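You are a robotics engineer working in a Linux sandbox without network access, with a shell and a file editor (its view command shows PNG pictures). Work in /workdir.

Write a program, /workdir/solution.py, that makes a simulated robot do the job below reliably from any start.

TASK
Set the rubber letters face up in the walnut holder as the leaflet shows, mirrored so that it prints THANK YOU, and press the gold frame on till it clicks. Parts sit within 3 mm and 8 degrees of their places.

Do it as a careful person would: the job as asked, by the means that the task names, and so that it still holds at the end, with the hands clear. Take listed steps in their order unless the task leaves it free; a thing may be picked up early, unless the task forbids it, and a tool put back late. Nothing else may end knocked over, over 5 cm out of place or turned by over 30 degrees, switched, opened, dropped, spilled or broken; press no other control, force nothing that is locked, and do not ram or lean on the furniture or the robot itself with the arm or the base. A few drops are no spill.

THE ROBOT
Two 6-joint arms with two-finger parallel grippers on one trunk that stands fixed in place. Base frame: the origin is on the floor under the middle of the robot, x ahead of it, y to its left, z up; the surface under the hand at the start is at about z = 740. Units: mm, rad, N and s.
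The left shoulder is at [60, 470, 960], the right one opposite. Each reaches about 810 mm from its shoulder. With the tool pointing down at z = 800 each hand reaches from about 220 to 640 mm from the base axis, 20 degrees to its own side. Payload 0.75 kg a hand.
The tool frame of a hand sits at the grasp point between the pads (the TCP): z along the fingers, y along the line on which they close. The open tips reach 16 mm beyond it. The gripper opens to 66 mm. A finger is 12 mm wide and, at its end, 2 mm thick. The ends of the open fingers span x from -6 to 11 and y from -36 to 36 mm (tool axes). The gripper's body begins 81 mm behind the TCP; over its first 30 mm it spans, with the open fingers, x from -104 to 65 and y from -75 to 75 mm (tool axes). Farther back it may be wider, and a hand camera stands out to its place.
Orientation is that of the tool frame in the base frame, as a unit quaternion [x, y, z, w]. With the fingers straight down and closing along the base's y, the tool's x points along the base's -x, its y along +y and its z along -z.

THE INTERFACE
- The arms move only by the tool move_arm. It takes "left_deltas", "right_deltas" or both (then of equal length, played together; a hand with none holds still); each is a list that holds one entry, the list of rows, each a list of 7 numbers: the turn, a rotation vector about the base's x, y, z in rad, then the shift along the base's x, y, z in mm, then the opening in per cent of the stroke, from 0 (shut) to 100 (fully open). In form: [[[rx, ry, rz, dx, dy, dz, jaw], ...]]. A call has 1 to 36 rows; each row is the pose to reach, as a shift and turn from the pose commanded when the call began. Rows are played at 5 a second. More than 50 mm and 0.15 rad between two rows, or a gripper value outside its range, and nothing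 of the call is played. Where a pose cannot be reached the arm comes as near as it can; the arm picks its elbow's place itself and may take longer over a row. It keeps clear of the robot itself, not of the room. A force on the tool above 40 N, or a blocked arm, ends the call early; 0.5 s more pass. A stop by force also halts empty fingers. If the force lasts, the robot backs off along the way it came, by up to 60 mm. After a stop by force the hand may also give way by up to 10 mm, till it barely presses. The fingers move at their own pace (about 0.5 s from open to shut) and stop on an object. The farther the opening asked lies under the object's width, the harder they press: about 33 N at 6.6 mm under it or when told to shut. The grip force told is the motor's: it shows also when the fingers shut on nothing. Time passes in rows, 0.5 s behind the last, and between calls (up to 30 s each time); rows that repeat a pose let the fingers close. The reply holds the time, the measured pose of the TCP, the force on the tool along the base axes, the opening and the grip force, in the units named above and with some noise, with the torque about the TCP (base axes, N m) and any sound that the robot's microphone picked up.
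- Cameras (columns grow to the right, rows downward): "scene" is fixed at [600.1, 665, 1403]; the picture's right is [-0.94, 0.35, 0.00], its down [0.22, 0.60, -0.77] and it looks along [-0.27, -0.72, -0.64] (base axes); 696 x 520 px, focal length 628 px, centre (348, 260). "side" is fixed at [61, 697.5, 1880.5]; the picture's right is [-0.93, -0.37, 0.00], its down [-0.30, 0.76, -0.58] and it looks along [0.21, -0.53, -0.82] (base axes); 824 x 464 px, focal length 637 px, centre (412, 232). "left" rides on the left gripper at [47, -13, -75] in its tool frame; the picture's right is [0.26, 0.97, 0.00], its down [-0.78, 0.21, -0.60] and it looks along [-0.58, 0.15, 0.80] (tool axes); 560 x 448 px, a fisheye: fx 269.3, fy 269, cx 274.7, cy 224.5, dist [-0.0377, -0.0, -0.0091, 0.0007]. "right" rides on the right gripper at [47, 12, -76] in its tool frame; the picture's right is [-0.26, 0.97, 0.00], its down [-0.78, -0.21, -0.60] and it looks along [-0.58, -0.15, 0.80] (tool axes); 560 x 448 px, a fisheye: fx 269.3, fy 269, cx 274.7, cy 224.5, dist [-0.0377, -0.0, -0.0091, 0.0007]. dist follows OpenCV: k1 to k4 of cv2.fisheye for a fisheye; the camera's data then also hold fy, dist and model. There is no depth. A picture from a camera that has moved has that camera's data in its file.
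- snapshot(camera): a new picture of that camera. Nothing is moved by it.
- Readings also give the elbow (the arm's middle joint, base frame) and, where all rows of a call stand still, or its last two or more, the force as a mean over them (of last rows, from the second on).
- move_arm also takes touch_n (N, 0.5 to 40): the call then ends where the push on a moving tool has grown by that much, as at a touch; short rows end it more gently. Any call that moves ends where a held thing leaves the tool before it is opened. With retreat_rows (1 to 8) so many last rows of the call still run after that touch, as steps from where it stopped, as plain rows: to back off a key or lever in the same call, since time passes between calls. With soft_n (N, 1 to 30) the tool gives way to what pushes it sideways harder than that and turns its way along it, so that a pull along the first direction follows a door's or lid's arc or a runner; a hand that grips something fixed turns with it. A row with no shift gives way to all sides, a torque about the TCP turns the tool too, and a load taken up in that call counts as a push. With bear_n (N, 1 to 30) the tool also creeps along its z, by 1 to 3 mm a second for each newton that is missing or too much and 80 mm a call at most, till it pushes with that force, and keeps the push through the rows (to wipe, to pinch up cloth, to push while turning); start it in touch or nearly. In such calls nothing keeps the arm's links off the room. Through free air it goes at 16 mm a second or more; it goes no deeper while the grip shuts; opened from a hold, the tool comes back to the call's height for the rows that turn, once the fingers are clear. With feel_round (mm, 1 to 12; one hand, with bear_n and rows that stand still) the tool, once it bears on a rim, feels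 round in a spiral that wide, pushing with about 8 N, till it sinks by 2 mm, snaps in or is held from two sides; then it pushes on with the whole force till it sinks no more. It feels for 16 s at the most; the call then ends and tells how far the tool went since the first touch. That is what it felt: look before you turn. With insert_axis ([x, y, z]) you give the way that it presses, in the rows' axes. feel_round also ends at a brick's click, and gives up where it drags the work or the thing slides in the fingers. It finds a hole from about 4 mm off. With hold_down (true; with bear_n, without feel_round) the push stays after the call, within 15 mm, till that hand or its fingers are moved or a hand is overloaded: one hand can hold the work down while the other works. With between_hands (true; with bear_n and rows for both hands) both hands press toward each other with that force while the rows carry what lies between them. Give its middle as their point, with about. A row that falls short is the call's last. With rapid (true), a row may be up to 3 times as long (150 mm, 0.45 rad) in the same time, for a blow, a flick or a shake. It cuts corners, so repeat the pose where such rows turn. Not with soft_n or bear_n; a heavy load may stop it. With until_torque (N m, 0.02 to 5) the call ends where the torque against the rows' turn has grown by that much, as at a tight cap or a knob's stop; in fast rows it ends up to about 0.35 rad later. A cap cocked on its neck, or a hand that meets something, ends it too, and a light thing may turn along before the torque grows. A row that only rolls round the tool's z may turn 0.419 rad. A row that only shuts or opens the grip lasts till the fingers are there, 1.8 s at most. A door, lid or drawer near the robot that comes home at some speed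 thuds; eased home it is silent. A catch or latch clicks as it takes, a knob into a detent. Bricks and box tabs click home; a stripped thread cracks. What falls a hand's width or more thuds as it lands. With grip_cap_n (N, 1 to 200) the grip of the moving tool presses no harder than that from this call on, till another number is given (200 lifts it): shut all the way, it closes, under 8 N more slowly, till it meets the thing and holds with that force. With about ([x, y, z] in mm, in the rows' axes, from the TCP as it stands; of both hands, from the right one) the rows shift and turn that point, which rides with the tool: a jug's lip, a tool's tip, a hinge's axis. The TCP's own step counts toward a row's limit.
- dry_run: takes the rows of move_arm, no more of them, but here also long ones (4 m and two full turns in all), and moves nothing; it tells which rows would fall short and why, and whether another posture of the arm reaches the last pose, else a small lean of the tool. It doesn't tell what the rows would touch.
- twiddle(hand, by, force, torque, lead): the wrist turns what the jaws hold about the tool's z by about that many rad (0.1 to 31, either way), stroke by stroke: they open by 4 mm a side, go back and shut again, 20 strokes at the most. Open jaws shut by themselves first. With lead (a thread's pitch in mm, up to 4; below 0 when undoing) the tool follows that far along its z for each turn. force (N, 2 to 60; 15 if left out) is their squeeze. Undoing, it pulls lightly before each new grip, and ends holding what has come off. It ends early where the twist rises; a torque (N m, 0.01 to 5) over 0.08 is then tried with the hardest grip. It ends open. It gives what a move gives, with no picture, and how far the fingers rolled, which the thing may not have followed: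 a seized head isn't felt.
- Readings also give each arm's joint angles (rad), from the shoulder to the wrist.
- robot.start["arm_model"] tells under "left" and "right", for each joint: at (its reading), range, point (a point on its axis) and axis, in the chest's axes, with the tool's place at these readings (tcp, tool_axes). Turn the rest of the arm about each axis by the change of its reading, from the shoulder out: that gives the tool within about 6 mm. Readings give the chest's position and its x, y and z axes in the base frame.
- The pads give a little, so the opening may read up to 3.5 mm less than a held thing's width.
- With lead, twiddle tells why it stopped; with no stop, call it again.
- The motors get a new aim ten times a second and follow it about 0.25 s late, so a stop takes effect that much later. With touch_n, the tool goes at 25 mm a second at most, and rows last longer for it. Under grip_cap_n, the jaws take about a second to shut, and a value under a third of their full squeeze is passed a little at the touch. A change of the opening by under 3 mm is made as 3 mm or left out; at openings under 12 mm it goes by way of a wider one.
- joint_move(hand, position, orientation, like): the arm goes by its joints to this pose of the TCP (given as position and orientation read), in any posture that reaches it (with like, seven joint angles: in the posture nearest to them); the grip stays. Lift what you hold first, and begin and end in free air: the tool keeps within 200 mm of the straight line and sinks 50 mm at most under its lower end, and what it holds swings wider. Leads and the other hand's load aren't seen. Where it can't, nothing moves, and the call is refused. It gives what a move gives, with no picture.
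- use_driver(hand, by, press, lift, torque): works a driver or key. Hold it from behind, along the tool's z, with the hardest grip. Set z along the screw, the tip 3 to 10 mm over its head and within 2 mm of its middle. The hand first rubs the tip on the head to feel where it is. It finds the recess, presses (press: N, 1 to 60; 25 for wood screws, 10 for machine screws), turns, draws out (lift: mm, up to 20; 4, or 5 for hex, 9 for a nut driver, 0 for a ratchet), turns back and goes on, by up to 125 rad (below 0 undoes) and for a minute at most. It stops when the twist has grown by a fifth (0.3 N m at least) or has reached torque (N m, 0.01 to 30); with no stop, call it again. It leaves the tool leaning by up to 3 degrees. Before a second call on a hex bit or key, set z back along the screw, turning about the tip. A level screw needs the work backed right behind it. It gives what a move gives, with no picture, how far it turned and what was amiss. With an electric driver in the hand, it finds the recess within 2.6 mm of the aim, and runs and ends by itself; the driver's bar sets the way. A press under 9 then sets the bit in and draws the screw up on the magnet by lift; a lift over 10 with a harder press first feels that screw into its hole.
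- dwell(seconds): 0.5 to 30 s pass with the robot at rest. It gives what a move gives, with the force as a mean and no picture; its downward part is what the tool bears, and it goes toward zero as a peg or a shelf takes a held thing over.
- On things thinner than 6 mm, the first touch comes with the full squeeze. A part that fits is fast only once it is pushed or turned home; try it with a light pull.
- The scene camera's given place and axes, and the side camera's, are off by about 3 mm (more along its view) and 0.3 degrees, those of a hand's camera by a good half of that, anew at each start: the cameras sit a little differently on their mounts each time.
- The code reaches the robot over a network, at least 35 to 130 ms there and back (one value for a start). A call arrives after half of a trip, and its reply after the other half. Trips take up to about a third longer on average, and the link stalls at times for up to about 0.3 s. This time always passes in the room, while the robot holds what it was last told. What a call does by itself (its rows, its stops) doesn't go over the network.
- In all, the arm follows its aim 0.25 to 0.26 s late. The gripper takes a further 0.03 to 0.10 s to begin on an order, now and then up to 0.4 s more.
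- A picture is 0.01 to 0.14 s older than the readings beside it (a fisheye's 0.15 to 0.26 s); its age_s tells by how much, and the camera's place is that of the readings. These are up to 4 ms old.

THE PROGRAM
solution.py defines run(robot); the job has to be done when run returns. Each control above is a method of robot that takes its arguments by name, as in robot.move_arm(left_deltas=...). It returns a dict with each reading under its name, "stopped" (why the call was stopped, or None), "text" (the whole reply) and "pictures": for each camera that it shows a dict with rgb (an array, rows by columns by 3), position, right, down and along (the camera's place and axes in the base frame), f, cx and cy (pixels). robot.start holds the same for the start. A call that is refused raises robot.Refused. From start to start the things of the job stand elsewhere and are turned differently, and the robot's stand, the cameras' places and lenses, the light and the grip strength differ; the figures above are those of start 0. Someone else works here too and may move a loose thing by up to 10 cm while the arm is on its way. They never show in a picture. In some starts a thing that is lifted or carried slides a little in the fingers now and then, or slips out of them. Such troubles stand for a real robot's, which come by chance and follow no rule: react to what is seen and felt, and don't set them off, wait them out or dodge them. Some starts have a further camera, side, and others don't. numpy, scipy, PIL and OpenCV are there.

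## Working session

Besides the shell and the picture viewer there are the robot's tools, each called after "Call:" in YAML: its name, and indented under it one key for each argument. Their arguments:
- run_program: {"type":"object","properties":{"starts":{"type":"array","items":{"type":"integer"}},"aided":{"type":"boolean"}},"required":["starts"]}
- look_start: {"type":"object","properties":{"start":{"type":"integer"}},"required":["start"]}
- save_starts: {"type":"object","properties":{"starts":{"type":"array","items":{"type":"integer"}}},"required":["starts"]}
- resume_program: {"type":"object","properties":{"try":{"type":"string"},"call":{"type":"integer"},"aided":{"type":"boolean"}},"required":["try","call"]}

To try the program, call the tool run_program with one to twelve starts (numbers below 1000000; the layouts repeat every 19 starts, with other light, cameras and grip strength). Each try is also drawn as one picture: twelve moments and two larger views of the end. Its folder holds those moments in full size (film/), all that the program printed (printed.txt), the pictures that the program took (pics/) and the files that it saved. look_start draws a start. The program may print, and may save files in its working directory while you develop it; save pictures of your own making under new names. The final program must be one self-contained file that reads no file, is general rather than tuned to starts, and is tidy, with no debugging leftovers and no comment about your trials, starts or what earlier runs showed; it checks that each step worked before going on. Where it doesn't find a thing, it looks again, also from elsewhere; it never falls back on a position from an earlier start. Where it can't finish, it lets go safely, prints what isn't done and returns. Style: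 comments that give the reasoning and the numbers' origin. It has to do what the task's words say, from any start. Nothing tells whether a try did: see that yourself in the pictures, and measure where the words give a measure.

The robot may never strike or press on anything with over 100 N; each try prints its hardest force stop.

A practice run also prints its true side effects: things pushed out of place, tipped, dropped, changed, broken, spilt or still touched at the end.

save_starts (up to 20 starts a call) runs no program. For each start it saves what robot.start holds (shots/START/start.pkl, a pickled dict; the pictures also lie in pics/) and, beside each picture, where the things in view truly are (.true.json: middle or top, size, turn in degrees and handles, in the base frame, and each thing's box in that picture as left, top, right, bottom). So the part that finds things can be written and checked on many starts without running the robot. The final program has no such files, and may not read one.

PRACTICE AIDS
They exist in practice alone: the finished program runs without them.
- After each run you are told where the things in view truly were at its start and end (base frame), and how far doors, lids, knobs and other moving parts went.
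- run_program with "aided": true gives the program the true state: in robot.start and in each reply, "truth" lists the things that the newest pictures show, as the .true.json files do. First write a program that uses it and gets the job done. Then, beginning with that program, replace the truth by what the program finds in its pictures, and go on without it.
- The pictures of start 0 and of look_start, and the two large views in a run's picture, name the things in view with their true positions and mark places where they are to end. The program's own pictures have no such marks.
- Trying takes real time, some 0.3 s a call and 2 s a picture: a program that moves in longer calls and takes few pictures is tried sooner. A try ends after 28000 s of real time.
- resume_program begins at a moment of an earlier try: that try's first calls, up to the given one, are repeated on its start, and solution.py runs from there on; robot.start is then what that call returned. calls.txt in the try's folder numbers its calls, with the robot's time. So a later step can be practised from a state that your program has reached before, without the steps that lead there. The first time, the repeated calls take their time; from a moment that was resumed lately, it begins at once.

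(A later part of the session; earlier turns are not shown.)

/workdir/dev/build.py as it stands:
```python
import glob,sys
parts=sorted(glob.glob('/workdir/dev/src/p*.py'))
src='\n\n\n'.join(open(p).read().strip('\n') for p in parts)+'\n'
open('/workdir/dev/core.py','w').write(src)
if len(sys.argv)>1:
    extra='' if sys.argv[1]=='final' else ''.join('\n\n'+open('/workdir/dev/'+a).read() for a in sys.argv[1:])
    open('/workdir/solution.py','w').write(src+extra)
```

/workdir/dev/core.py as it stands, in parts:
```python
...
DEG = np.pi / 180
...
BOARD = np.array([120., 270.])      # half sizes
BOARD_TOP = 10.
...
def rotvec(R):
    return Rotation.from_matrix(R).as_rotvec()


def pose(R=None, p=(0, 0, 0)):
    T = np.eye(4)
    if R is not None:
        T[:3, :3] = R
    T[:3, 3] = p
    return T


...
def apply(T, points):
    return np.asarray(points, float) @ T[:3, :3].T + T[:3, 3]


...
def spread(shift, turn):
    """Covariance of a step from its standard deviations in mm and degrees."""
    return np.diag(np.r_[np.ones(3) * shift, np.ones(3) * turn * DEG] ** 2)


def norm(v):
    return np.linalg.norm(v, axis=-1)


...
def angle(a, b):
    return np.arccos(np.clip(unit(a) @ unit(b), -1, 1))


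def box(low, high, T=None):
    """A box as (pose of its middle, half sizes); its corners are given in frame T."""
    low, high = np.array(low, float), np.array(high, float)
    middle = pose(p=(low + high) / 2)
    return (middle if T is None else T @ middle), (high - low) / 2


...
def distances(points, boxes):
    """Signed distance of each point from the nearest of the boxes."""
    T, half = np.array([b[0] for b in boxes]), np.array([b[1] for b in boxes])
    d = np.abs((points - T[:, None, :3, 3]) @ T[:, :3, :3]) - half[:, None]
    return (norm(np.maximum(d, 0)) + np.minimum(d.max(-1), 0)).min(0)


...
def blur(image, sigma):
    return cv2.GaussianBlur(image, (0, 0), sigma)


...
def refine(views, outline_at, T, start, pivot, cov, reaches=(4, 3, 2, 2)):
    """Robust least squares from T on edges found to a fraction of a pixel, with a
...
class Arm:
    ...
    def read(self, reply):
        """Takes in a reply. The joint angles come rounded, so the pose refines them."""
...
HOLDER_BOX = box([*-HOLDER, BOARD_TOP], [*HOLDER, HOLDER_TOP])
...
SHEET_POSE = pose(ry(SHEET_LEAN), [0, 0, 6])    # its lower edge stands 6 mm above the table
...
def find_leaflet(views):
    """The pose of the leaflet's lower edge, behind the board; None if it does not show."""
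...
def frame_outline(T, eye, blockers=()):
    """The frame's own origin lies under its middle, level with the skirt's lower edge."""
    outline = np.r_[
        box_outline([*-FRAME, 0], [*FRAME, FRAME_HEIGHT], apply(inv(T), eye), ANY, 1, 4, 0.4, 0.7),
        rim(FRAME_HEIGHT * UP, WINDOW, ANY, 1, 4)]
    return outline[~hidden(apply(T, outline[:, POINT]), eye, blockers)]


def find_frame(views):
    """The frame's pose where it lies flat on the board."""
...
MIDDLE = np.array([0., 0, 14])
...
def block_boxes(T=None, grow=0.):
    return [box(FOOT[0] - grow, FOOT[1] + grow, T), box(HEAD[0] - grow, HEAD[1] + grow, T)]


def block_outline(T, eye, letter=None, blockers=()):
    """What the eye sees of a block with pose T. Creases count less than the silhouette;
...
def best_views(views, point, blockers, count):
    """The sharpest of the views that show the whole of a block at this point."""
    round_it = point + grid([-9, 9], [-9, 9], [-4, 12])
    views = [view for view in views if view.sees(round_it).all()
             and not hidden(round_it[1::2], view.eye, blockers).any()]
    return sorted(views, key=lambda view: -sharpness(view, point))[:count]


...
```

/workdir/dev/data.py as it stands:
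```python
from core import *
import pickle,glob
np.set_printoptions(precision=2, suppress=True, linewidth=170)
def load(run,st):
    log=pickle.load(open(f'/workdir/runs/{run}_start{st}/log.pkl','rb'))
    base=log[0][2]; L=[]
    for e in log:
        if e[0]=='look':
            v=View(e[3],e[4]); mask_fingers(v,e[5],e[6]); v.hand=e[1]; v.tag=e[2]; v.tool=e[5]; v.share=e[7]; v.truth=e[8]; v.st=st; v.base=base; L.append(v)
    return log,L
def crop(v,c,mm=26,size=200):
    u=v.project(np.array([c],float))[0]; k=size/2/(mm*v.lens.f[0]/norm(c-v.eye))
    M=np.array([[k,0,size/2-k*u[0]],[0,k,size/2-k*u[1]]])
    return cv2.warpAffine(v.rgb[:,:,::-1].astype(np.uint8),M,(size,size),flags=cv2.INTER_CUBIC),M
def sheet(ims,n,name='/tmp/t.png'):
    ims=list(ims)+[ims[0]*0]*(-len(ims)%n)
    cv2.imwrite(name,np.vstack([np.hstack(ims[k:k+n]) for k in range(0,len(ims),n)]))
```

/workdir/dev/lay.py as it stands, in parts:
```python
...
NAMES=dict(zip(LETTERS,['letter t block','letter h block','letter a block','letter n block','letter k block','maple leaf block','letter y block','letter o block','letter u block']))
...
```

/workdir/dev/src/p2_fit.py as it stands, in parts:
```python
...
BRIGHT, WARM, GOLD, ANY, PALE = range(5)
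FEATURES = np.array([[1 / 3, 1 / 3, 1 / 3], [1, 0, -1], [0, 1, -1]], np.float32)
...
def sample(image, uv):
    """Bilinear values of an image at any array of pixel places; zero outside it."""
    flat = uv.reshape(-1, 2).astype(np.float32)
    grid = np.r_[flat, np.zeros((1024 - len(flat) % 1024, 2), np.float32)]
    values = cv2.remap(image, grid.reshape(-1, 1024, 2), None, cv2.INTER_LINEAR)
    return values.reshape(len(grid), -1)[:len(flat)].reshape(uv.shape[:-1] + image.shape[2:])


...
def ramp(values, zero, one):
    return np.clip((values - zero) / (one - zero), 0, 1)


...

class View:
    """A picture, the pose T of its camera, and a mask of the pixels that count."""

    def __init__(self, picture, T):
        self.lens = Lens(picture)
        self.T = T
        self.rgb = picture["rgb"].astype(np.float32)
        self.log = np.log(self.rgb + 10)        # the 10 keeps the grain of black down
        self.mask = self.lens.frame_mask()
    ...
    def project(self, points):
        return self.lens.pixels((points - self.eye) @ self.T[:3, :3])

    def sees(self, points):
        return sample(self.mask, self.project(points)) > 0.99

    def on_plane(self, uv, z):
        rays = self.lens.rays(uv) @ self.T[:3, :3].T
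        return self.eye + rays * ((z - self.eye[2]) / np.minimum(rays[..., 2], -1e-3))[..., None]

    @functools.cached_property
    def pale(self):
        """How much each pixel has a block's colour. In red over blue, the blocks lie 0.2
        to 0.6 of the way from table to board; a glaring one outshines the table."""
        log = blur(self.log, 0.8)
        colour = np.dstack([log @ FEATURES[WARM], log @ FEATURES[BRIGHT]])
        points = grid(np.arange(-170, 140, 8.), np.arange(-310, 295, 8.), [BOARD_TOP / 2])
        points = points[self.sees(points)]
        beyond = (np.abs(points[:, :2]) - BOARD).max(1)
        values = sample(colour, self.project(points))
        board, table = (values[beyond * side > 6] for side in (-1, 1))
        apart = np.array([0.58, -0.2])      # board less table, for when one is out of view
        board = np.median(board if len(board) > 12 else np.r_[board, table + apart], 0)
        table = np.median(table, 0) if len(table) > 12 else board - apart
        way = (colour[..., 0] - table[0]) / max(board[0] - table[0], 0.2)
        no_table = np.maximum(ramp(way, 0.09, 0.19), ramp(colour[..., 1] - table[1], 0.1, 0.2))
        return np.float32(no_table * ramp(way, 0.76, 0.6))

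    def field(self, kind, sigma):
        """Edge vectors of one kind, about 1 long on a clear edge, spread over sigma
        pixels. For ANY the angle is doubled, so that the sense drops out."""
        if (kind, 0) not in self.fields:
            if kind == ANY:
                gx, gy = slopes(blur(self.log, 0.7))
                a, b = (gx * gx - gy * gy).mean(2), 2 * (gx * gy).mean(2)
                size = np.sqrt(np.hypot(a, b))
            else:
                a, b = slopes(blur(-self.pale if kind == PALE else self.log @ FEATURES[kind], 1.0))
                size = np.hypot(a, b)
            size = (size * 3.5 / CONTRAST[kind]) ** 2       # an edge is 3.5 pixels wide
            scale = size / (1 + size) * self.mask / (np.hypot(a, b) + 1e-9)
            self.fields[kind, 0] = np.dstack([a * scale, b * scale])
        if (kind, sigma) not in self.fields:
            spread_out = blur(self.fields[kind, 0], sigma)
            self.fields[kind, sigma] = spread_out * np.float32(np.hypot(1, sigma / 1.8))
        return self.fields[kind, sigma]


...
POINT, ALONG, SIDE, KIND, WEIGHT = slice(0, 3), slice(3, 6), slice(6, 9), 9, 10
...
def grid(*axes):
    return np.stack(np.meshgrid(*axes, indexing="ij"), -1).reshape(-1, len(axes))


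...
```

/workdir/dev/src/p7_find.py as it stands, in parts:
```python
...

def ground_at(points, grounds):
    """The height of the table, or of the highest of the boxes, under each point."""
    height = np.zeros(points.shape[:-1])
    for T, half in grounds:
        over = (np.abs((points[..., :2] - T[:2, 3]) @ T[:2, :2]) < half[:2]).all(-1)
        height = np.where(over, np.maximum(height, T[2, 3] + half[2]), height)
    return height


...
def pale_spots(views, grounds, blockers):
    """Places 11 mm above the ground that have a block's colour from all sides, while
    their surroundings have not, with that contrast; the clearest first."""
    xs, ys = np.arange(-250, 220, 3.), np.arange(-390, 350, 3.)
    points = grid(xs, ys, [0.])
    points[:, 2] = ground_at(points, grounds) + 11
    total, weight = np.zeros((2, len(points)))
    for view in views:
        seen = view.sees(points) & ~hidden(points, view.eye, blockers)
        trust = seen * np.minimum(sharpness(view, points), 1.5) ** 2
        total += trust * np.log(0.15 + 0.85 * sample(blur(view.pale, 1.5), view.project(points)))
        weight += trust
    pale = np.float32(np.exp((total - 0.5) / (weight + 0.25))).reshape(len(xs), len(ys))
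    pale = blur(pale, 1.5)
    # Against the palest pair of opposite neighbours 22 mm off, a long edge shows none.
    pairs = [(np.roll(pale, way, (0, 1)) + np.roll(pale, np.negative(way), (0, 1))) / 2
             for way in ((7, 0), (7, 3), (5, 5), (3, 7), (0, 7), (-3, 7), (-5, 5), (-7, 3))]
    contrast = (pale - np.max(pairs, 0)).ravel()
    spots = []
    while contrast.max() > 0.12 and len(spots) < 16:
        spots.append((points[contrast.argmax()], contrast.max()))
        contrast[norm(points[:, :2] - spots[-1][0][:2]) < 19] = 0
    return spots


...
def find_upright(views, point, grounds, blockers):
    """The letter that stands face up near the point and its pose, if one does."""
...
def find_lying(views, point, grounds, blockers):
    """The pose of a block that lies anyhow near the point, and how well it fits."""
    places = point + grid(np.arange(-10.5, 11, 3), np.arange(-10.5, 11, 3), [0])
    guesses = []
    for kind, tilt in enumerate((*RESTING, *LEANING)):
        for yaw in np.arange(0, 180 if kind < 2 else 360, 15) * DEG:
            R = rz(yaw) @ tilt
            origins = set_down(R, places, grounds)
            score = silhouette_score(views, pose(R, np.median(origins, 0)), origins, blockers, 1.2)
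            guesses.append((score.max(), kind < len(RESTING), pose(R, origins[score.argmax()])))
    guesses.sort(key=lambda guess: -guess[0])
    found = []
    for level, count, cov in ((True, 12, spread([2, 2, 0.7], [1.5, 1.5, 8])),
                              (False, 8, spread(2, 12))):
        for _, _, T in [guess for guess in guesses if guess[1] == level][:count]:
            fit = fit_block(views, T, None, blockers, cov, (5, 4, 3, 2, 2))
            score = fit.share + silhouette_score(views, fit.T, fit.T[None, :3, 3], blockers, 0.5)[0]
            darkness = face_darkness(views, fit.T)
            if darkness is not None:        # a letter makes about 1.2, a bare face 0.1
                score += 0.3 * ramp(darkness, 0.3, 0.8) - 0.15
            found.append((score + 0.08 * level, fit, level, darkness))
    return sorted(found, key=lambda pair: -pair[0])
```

View /tmp/t.png

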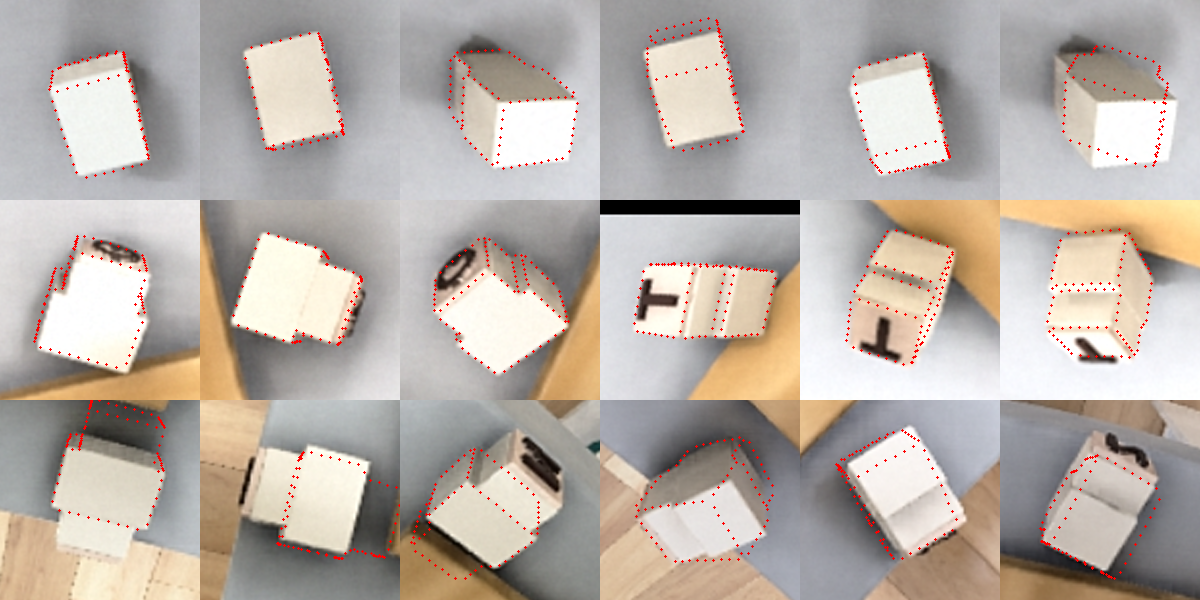

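```bash
cd /workdir/dev; cat > c3.py <<'E'
from data import *
from lay import NAMES
ims=[]
for st in (4,9):
    log,L=load('006',st); tr=L[-1].truth; c=apply(L[0].base,tr[NAMES['N']]['centre'])
    W=best_views([v for v in L if v.share>.45],c,[],4)
    rows=[[],[],[]]
    for v in W:
        im,M=crop(v,c,40); rows[0].append(im)
        w=lambda a: cv2.warpAffine(a,M,(200,200))
        rows[1].append(np.repeat(w(np.uint8(v.pale*255))[...,None],3,2))
        lg=blur(v.log,.8); rg=lg[...,0]-lg[...,1]
        rows[2].append(w(cv2.applyColorMap(np.uint8(np.clip((rg+.05)/.3*255,0,255)),cv2.COLORMAP_TURBO)))
    ims.append(np.vstack([np.hstack(r) for r in rows]))
cv2.imwrite('/tmp/t.png',np.hstack(ims))
E
python3 c3.py
```

```text
(no output)
```

View /tmp/t.png

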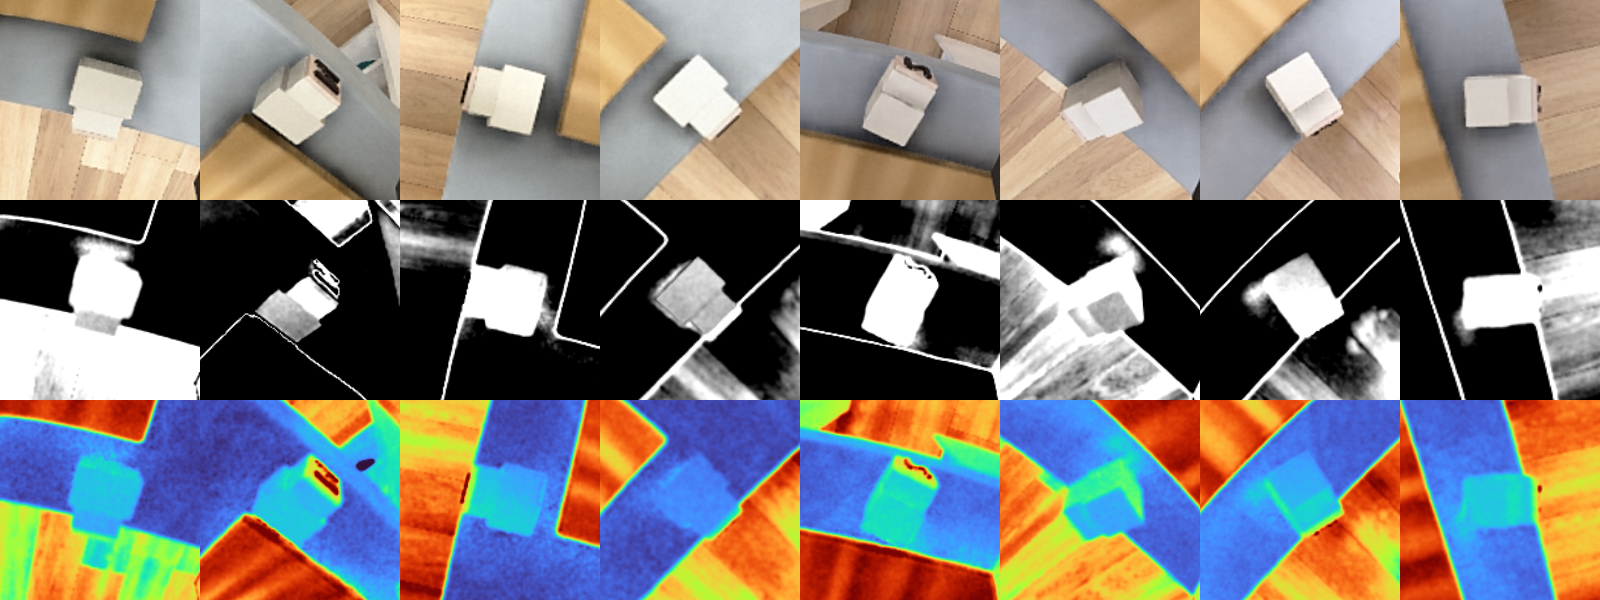

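```bash
cd /workdir/dev; python3 - <<'E'
p='src/p2_fit.py'; s=open(p).read()
a=s.index('    @functools.cached_property\n    def pale'); b=s.index('    def field(self')
s=s[:a]+'''    @functools.cached_property
    def pale(self):
        """How much each pixel has a block's colour. In red over blue, the blocks lie 0.2
        to 0.6 of the way from table to board; a glaring one outshines the table."""
        colour = blur(self.log, 0.8) @ np.float32([FEATURES[WARM], [1, -1, 0], FEATURES[BRIGHT]]).T
        points = grid(np.arange(-170, 140, 8.), np.arange(-310, 295, 8.), [BOARD_TOP / 2])
        points = points[self.sees(points)]
        values = sample(colour, self.project(points))
        board, table = (values[beyond_board(points) * side > 6] for side in (-1, 1))
        apart = np.array([0.58, 0.22, -0.2])    # board less table, if one is out of view
        board = np.median(board if len(board) > 12 else np.r_[board, table + apart], 0)
        table = np.median(table, 0) if len(table) > 12 else board - apart
        warm, red, bright = np.moveaxis(colour - table, -1, 0)
        warm, red = warm / max((board - table)[0], 0.2), red / max((board - table)[1], 0.1)
        # Well off the board the floor may show. It is as warm as a block, but redder.
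        pixels = np.indices(self.lens.size // 8).T * 8 + 3.5
        floor = ramp(beyond_board(self.on_plane(pixels, 0)), 20, 30)
        floor = cv2.resize(floor, tuple(self.lens.size)) * ramp(red, 0.35, 0.55)
        return np.float32(np.maximum(ramp(warm, 0.08, 0.17), ramp(bright, 0.1, 0.2))
                          * ramp(warm, 0.76, 0.6) * (1 - floor))

'''+s[b:]
s=s.replace('''class View:''','''def beyond_board(points):
    return (np.abs(points[..., :2]) - BOARD).max(-1)


class View:''')
open(p,'w').write(s)
p='src/p7_find.py'; s=open(p).read()
s=s.replace("xs, ys = np.arange(-250, 220, 3.), np.arange(-390, 350, 3.)","xs, ys = np.arange(-232, 230, 3.), np.arange(-400, 345, 3.)")
s=s.replace("    contrast = (pale - np.max(pairs, 0)).ravel()\n","    contrast = (pale - np.max(pairs, 0)).ravel()\n    contrast[(points[:, :2] < REGION[0]).any(1) | (points[:, :2] > REGION[1]).any(1)] = 0\n")
s=s.replace('''def ground_at''','''REGION = np.array([[-208, -376], [205, 320]])   # the free table round the board


def ground_at''',1)
s=s.replace("np.arange(-10.5, 11, 3), np.arange(-10.5, 11, 3)","np.arange(-14, 15, 3.5), np.arange(-14, 15, 3.5)")
s=s.replace("origins, blockers, 1.2)","origins, blockers, 1.4)")
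s=s.replace("(5, 4, 3, 2, 2))","(6, 4, 3, 2, 2))")
open(p,'w').write(s)
E
python3 build.py
cat > c2.py <<'E'
from data import *
from lay import NAMES
import time
G=[box([*-BOARD,0],[*BOARD,10]),HOLDER_BOX,box([60,-115,10],[110,115,24])]
ims=[]
for st in (12,6,2,15,4,9):
    log,L=load('006',st); V=[v for v in L if v.tag=='survey' and v.share>.45]
    tr=V[-1].truth; C={l:apply(V[0].base,tr[n]['centre']) for l,n in NAMES.items()}
    lf=find_leaflet(V); t=tr['leaflet']; print(st,'leaflet %.2f'%lf.share,(apply(lf.T,[96.3,0,0])-apply(V[0].base,t['centre']))[:2].round())
    B=G[1:]+[box([0,-211,0],[6,211,292],lf.T@SHEET_POSE)]; S=pale_spots(V,G,B); ls=''
    for p,c in S:
        W=best_views(V,p,G[1:],3)
        if W:
            m,letter,f=find_upright(W,p,G,G[1:])
            if f and f.share>.5: B+=block_boxes(f.T,2); ls+=f'{letter}{c:.2f} '
    print('  ',ls); fs=''
    for p,c in pale_spots(V,G,B):
        if distances(p[None],B)[0]<7: continue
        l=min(C,key=lambda l:norm(C[l][:2]-p[:2])); d=norm(C[l][:2]-p[:2]); t=tr[NAMES[l]]
        if d>20: fs+=f'({p[0]:.0f},{p[1]:.0f}){c:.2f} '; continue
        print(f'  {p} {c:.2f} '+f'{l} d={d:.0f} t{t["tilt"]} yaw {t["yaw"]}')
        for name,VV in (('survey',V),('close',[v for v in L if v.share>.45])):
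            W=best_views(VV,p,B,3); t0=time.time()
            if not W: continue
            F=find_lying(W,p,G,B); z0=F[0][1].T[:3,2]
            alt=[f for f in F if angle(f[1].T[:3,2],z0)>.5][0]
            for s,f,lev,dk in F[:1]:
                print(f'     {name} n{len(W)} {s:.2f} ({alt[0]:.2f}) sh {f.share:.2f} {lev} {dk and round(float(dk),2)} err {(apply(f.T,MIDDLE)-C[l]).round(1)} z {f.T[:3,2]} {time.time()-t0:.1f}s')
            if d<20 and name=='close':
                for v in W+W[:3-len(W)]:
                    im,M=crop(v,C[l]); o=block_outline(F[0][1].T,v.eye); 
                    for u in v.project(apply(F[0][1].T,o[:,POINT])): cv2.circle(im,tuple(np.int32(M@[*u,1])),1,(0,0,255),-1)
                    ims.append(im)
    print('   false',fs)
sheet(ims,6)
E
python3 c2.py
```

```text
12 leaflet 0.73 [ 0. -1.]
   Y0.67 A0.67 O0.64 K0.60 leaf0.58 N0.56 H0.45 U0.42 T0.35 
   false (-73,-37)0.23 (110,260)0.14 (-205,299)0.13 
6 leaflet 0.71 [-0.  0.]
   A0.61 Y0.57 H0.53 N0.48 U0.39 O0.39 leaf0.32 T0.29 
  [-100. -313.   11.] 0.36 K d=4 t180 yaw 180.0
     survey n3 1.05 (0.83) sh 0.57 False None err [-0.4 -0.4  1.9] z [-0.02  0.11 -0.99] 2.8s
     close n3 1.11 (0.80) sh 0.56 False None err [-0.1 -0.8  1.5] z [-0.    0.07 -1.  ] 2.8s
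  [-103. -334.   11.] 0.20 K d=18 t180 yaw 180.0
     survey n2 1.04 (0.99) sh 0.55 True None err [ 1.  -4.5 -1.4] z [ 0.01 -0.01 -1.  ] 1.9s
     close n3 1.07 (0.81) sh 0.49 True None err [-0.2 -2.1  0.1] z [-0.   -0.01 -1.  ] 2.8s
   false (-115,308)0.36 (-202,305)0.18 (-82,-118)0.17 (23,-352)0.12 
2 leaflet 0.73 [0. 0.]
   K0.62 U0.56 leaf0.56 H0.51 N0.47 Y0.45 A0.41 
  [-139. -166.   11.] 0.51 O d=5 t90 yaw 110.0
     survey n3 1.21 (0.87) sh 0.68 True None err [-0.3 -0.4  0.6] z [-0.84  0.54  0.01] 2.9s
     close n3 0.95 (0.66) sh 0.47 True 1.28 err [-1.2 -0.8  0.1] z [-0.85  0.53  0.  ] 2.8s
  [-130.  239.   11.] 0.46 T d=4 t28 yaw 120.0
     survey n2 1.27 (0.84) sh 0.67 False 1.05 err [-0.6 -0.1  1.1] z [-0.47  0.02  0.88] 1.9s
     close n3 1.21 (0.82) sh 0.54 False 1.39 err [-0.8 -0.9 -1.9] z [-0.48  0.01  0.88] 2.8s
   false (-73,-28)0.31 (-115,305)0.26 (-82,-130)0.13 (110,260)0.12 
15 leaflet 0.71 [ 0. -1.]
   H0.65 O0.64 T0.62 N0.57 U0.54 Y0.49 leaf0.49 K0.46 A0.31 
   false (-85,257)0.15 (-106,-262)0.14 (-202,302)0.13 (-73,-34)0.13 (110,260)0.12 (-208,-160)0.12 
4 leaflet 0.69 [ 1. -0.]
   Y0.66 leaf0.54 A0.52 T0.48 O0.47 K0.33 H0.33 U0.31 
  [-109.  281.   11.] 0.28 N d=16 t90 yaw -50.0
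     survey n3 1.05 (0.68) sh 0.67 True None err [-0.6  0.   0.5] z [0.01 1.   0.01] 2.9s
     close n3 0.92 (0.70) sh 0.44 True 1.62 err [ 1.4 -1.4 -1.4] z [ 0.02  1.   -0.  ] 2.9s
   false (-82,-52)0.30 (-76,-97)0.18 (-85,-178)0.16 (-88,-247)0.14 (29,-349)0.13 (-208,-154)0.12 (110,260)0.12 
9 leaflet 0.74 [ 1. -0.]
   H0.64 K0.64 T0.62 U0.61 Y0.58 A0.56 leaf0.55 
  [ 101. -205.   21.] 0.39 O d=5 t0 yaw -84.0
     survey n3 1.36 (0.97) sh 0.59 True 0.98 err [ 1.3 -0.7  0.3] z [-0.01  0.    1.  ] 2.9s
     close n3 1.33 (0.93) sh 0.54 True 1.3 err [ 0.5 -0.5 -0.2] z [-0.01 -0.    1.  ] 3.0s
  [-31. 311.  11.] 0.27 N d=14 t90 yaw -13.0
     survey n3 1.00 (0.76) sh 0.63 True None err [-0.5  1.1  0.2] z [0.23 0.97 0.  ] 2.9s
     close n3 0.96 (0.85) sh 0.49 True None err [-0.9  0.6  0. ] z [0.23 0.97 0.  ] 2.8s
  [ 119. -214.   21.] 0.19 O d=16 t0 yaw -84.0
     survey n3 1.36 (0.96) sh 0.59 True 0.97 err [ 1.4 -0.7  0.2] z [-0.01  0.    1.  ] 2.8s
     close n3 1.34 (1.00) sh 0.57 True 1.3 err [ 0.4 -0.4 -0.6] z [-0.01 -0.    1.  ] 2.8s
  [-43. 296.  11.] 0.13 N d=8 t90 yaw -13.0
     survey n3 1.00 (0.79) sh 0.63 True None err [-0.5  1.3  0.1] z [0.23 0.97 0.  ] 2.9s
     close n3 0.93 (0.89) sh 0.41 True None err [-1.2 -2.   0.5] z [-0.03 -0.01 -1.  ] 2.9s
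   false (-31,272)0.21 (86,-370)0.13 
```

View /tmp/t.png

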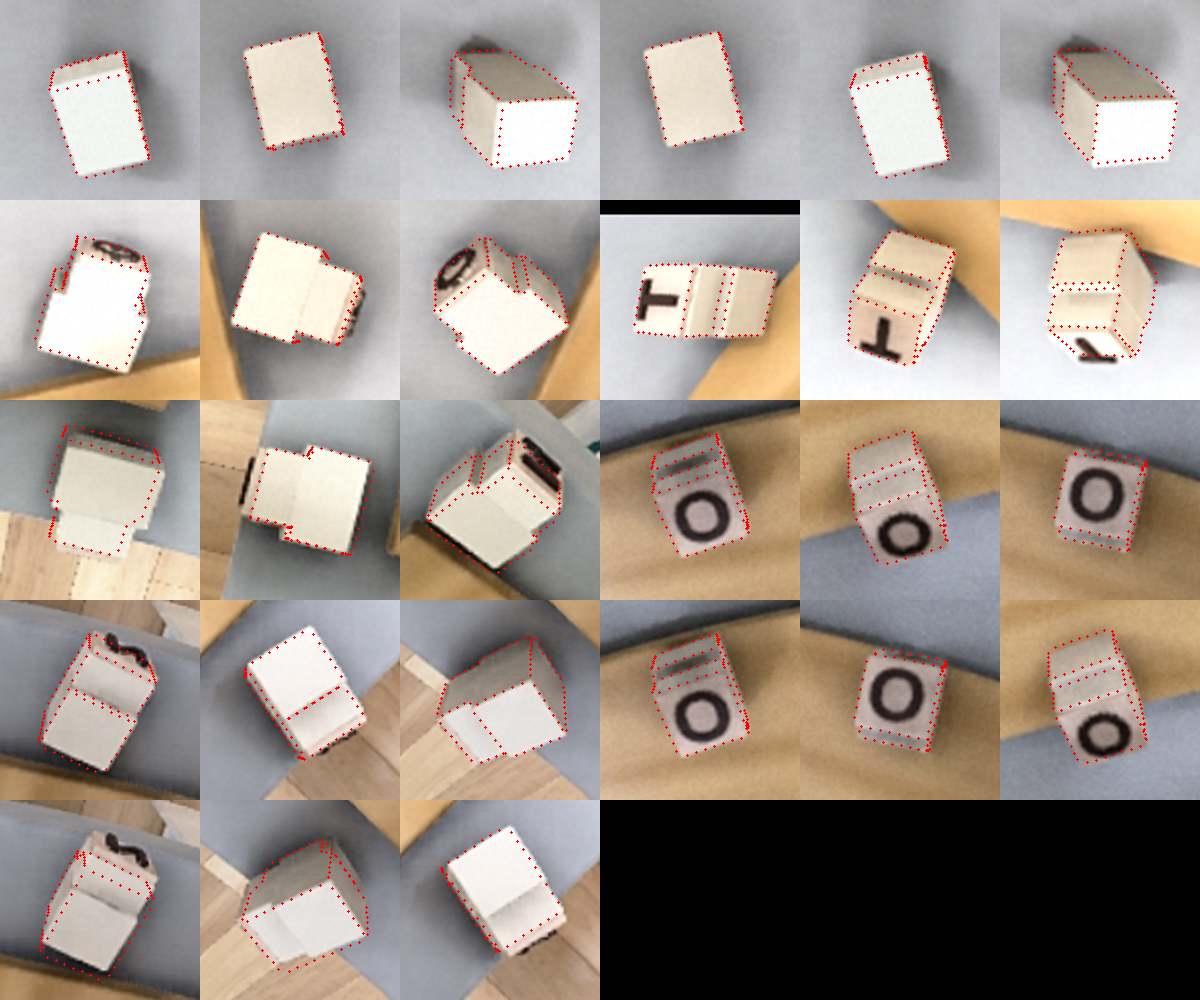

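```bash
cd /workdir/dev; cat > c4.py <<'E'
from data import *
import time
ims=[]
for st in (12,6,2,15,4,9):
    log,L=load('006',st); V=[v for v in L if v.tag=='survey' and v.share>.45]
    t0=time.time(); f=find_frame(V); t=V[-1].truth['gold retaining frame']; c=apply(V[0].base,t['centre'])-[0,0,7]
    g=refine(V,frame_outline,pose(p=c),pose(p=c),c,spread(2,1))
    print(st,'%.2f'%f.share,f.T[:3,3]-c,rotvec(f.T[:3,:3])/DEG,'| %.2f'%g.share,g.T[:3,3]-c,rotvec(g.T[:3,:3])/DEG,'%.1f'%(time.time()-t0))
    for s in (1,-1):
        p=c+[0,100*s,14]; v=best_views([v for v in L if v.share>.5],p,[],1)[0]
        im,M=crop(v,p,40,280); o=frame_outline(g.T,v.eye)
        for u in v.project(apply(g.T,o[:,POINT])): cv2.circle(im,tuple(np.int32(M@[*u,1])),1,(0,0,255),-1)
        ims.append(im)
sheet(ims,6)
E
python3 c4.py
```

```text
12 0.71 [ 0.74  0.06 -0.2 ] [-0.06 -0.32 -0.15] | 0.71 [ 0.79  0.07 -0.23] [-0.05 -0.44 -0.15] 12.7
6 0.75 [0.47 0.09 0.2 ] [-0.08 -0.14 -0.21] | 0.75 [0.49 0.08 0.19] [-0.09 -0.2  -0.22] 11.4
2 0.72 [ 0.7   0.11 -0.15] [-0.04 -0.29 -0.2 ] | 0.72 [ 0.75  0.12 -0.18] [-0.04 -0.4  -0.2 ] 11.3
15 0.79 [0.33 0.14 0.21] [-0.03 -0.08 -0.08] | 0.79 [0.34 0.14 0.2 ] [-0.04 -0.11 -0.09] 11.4
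4 0.77 [ 0.59  0.08 -0.02] [-0.04 -0.27 -0.15] | 0.77 [ 0.64  0.07 -0.05] [-0.05 -0.37 -0.16] 11.5
9 0.79 [0.35 0.09 0.17] [-0.09 -0.08 -0.06] | 0.79 [0.36 0.08 0.17] [-0.1  -0.11 -0.07] 11.5
```

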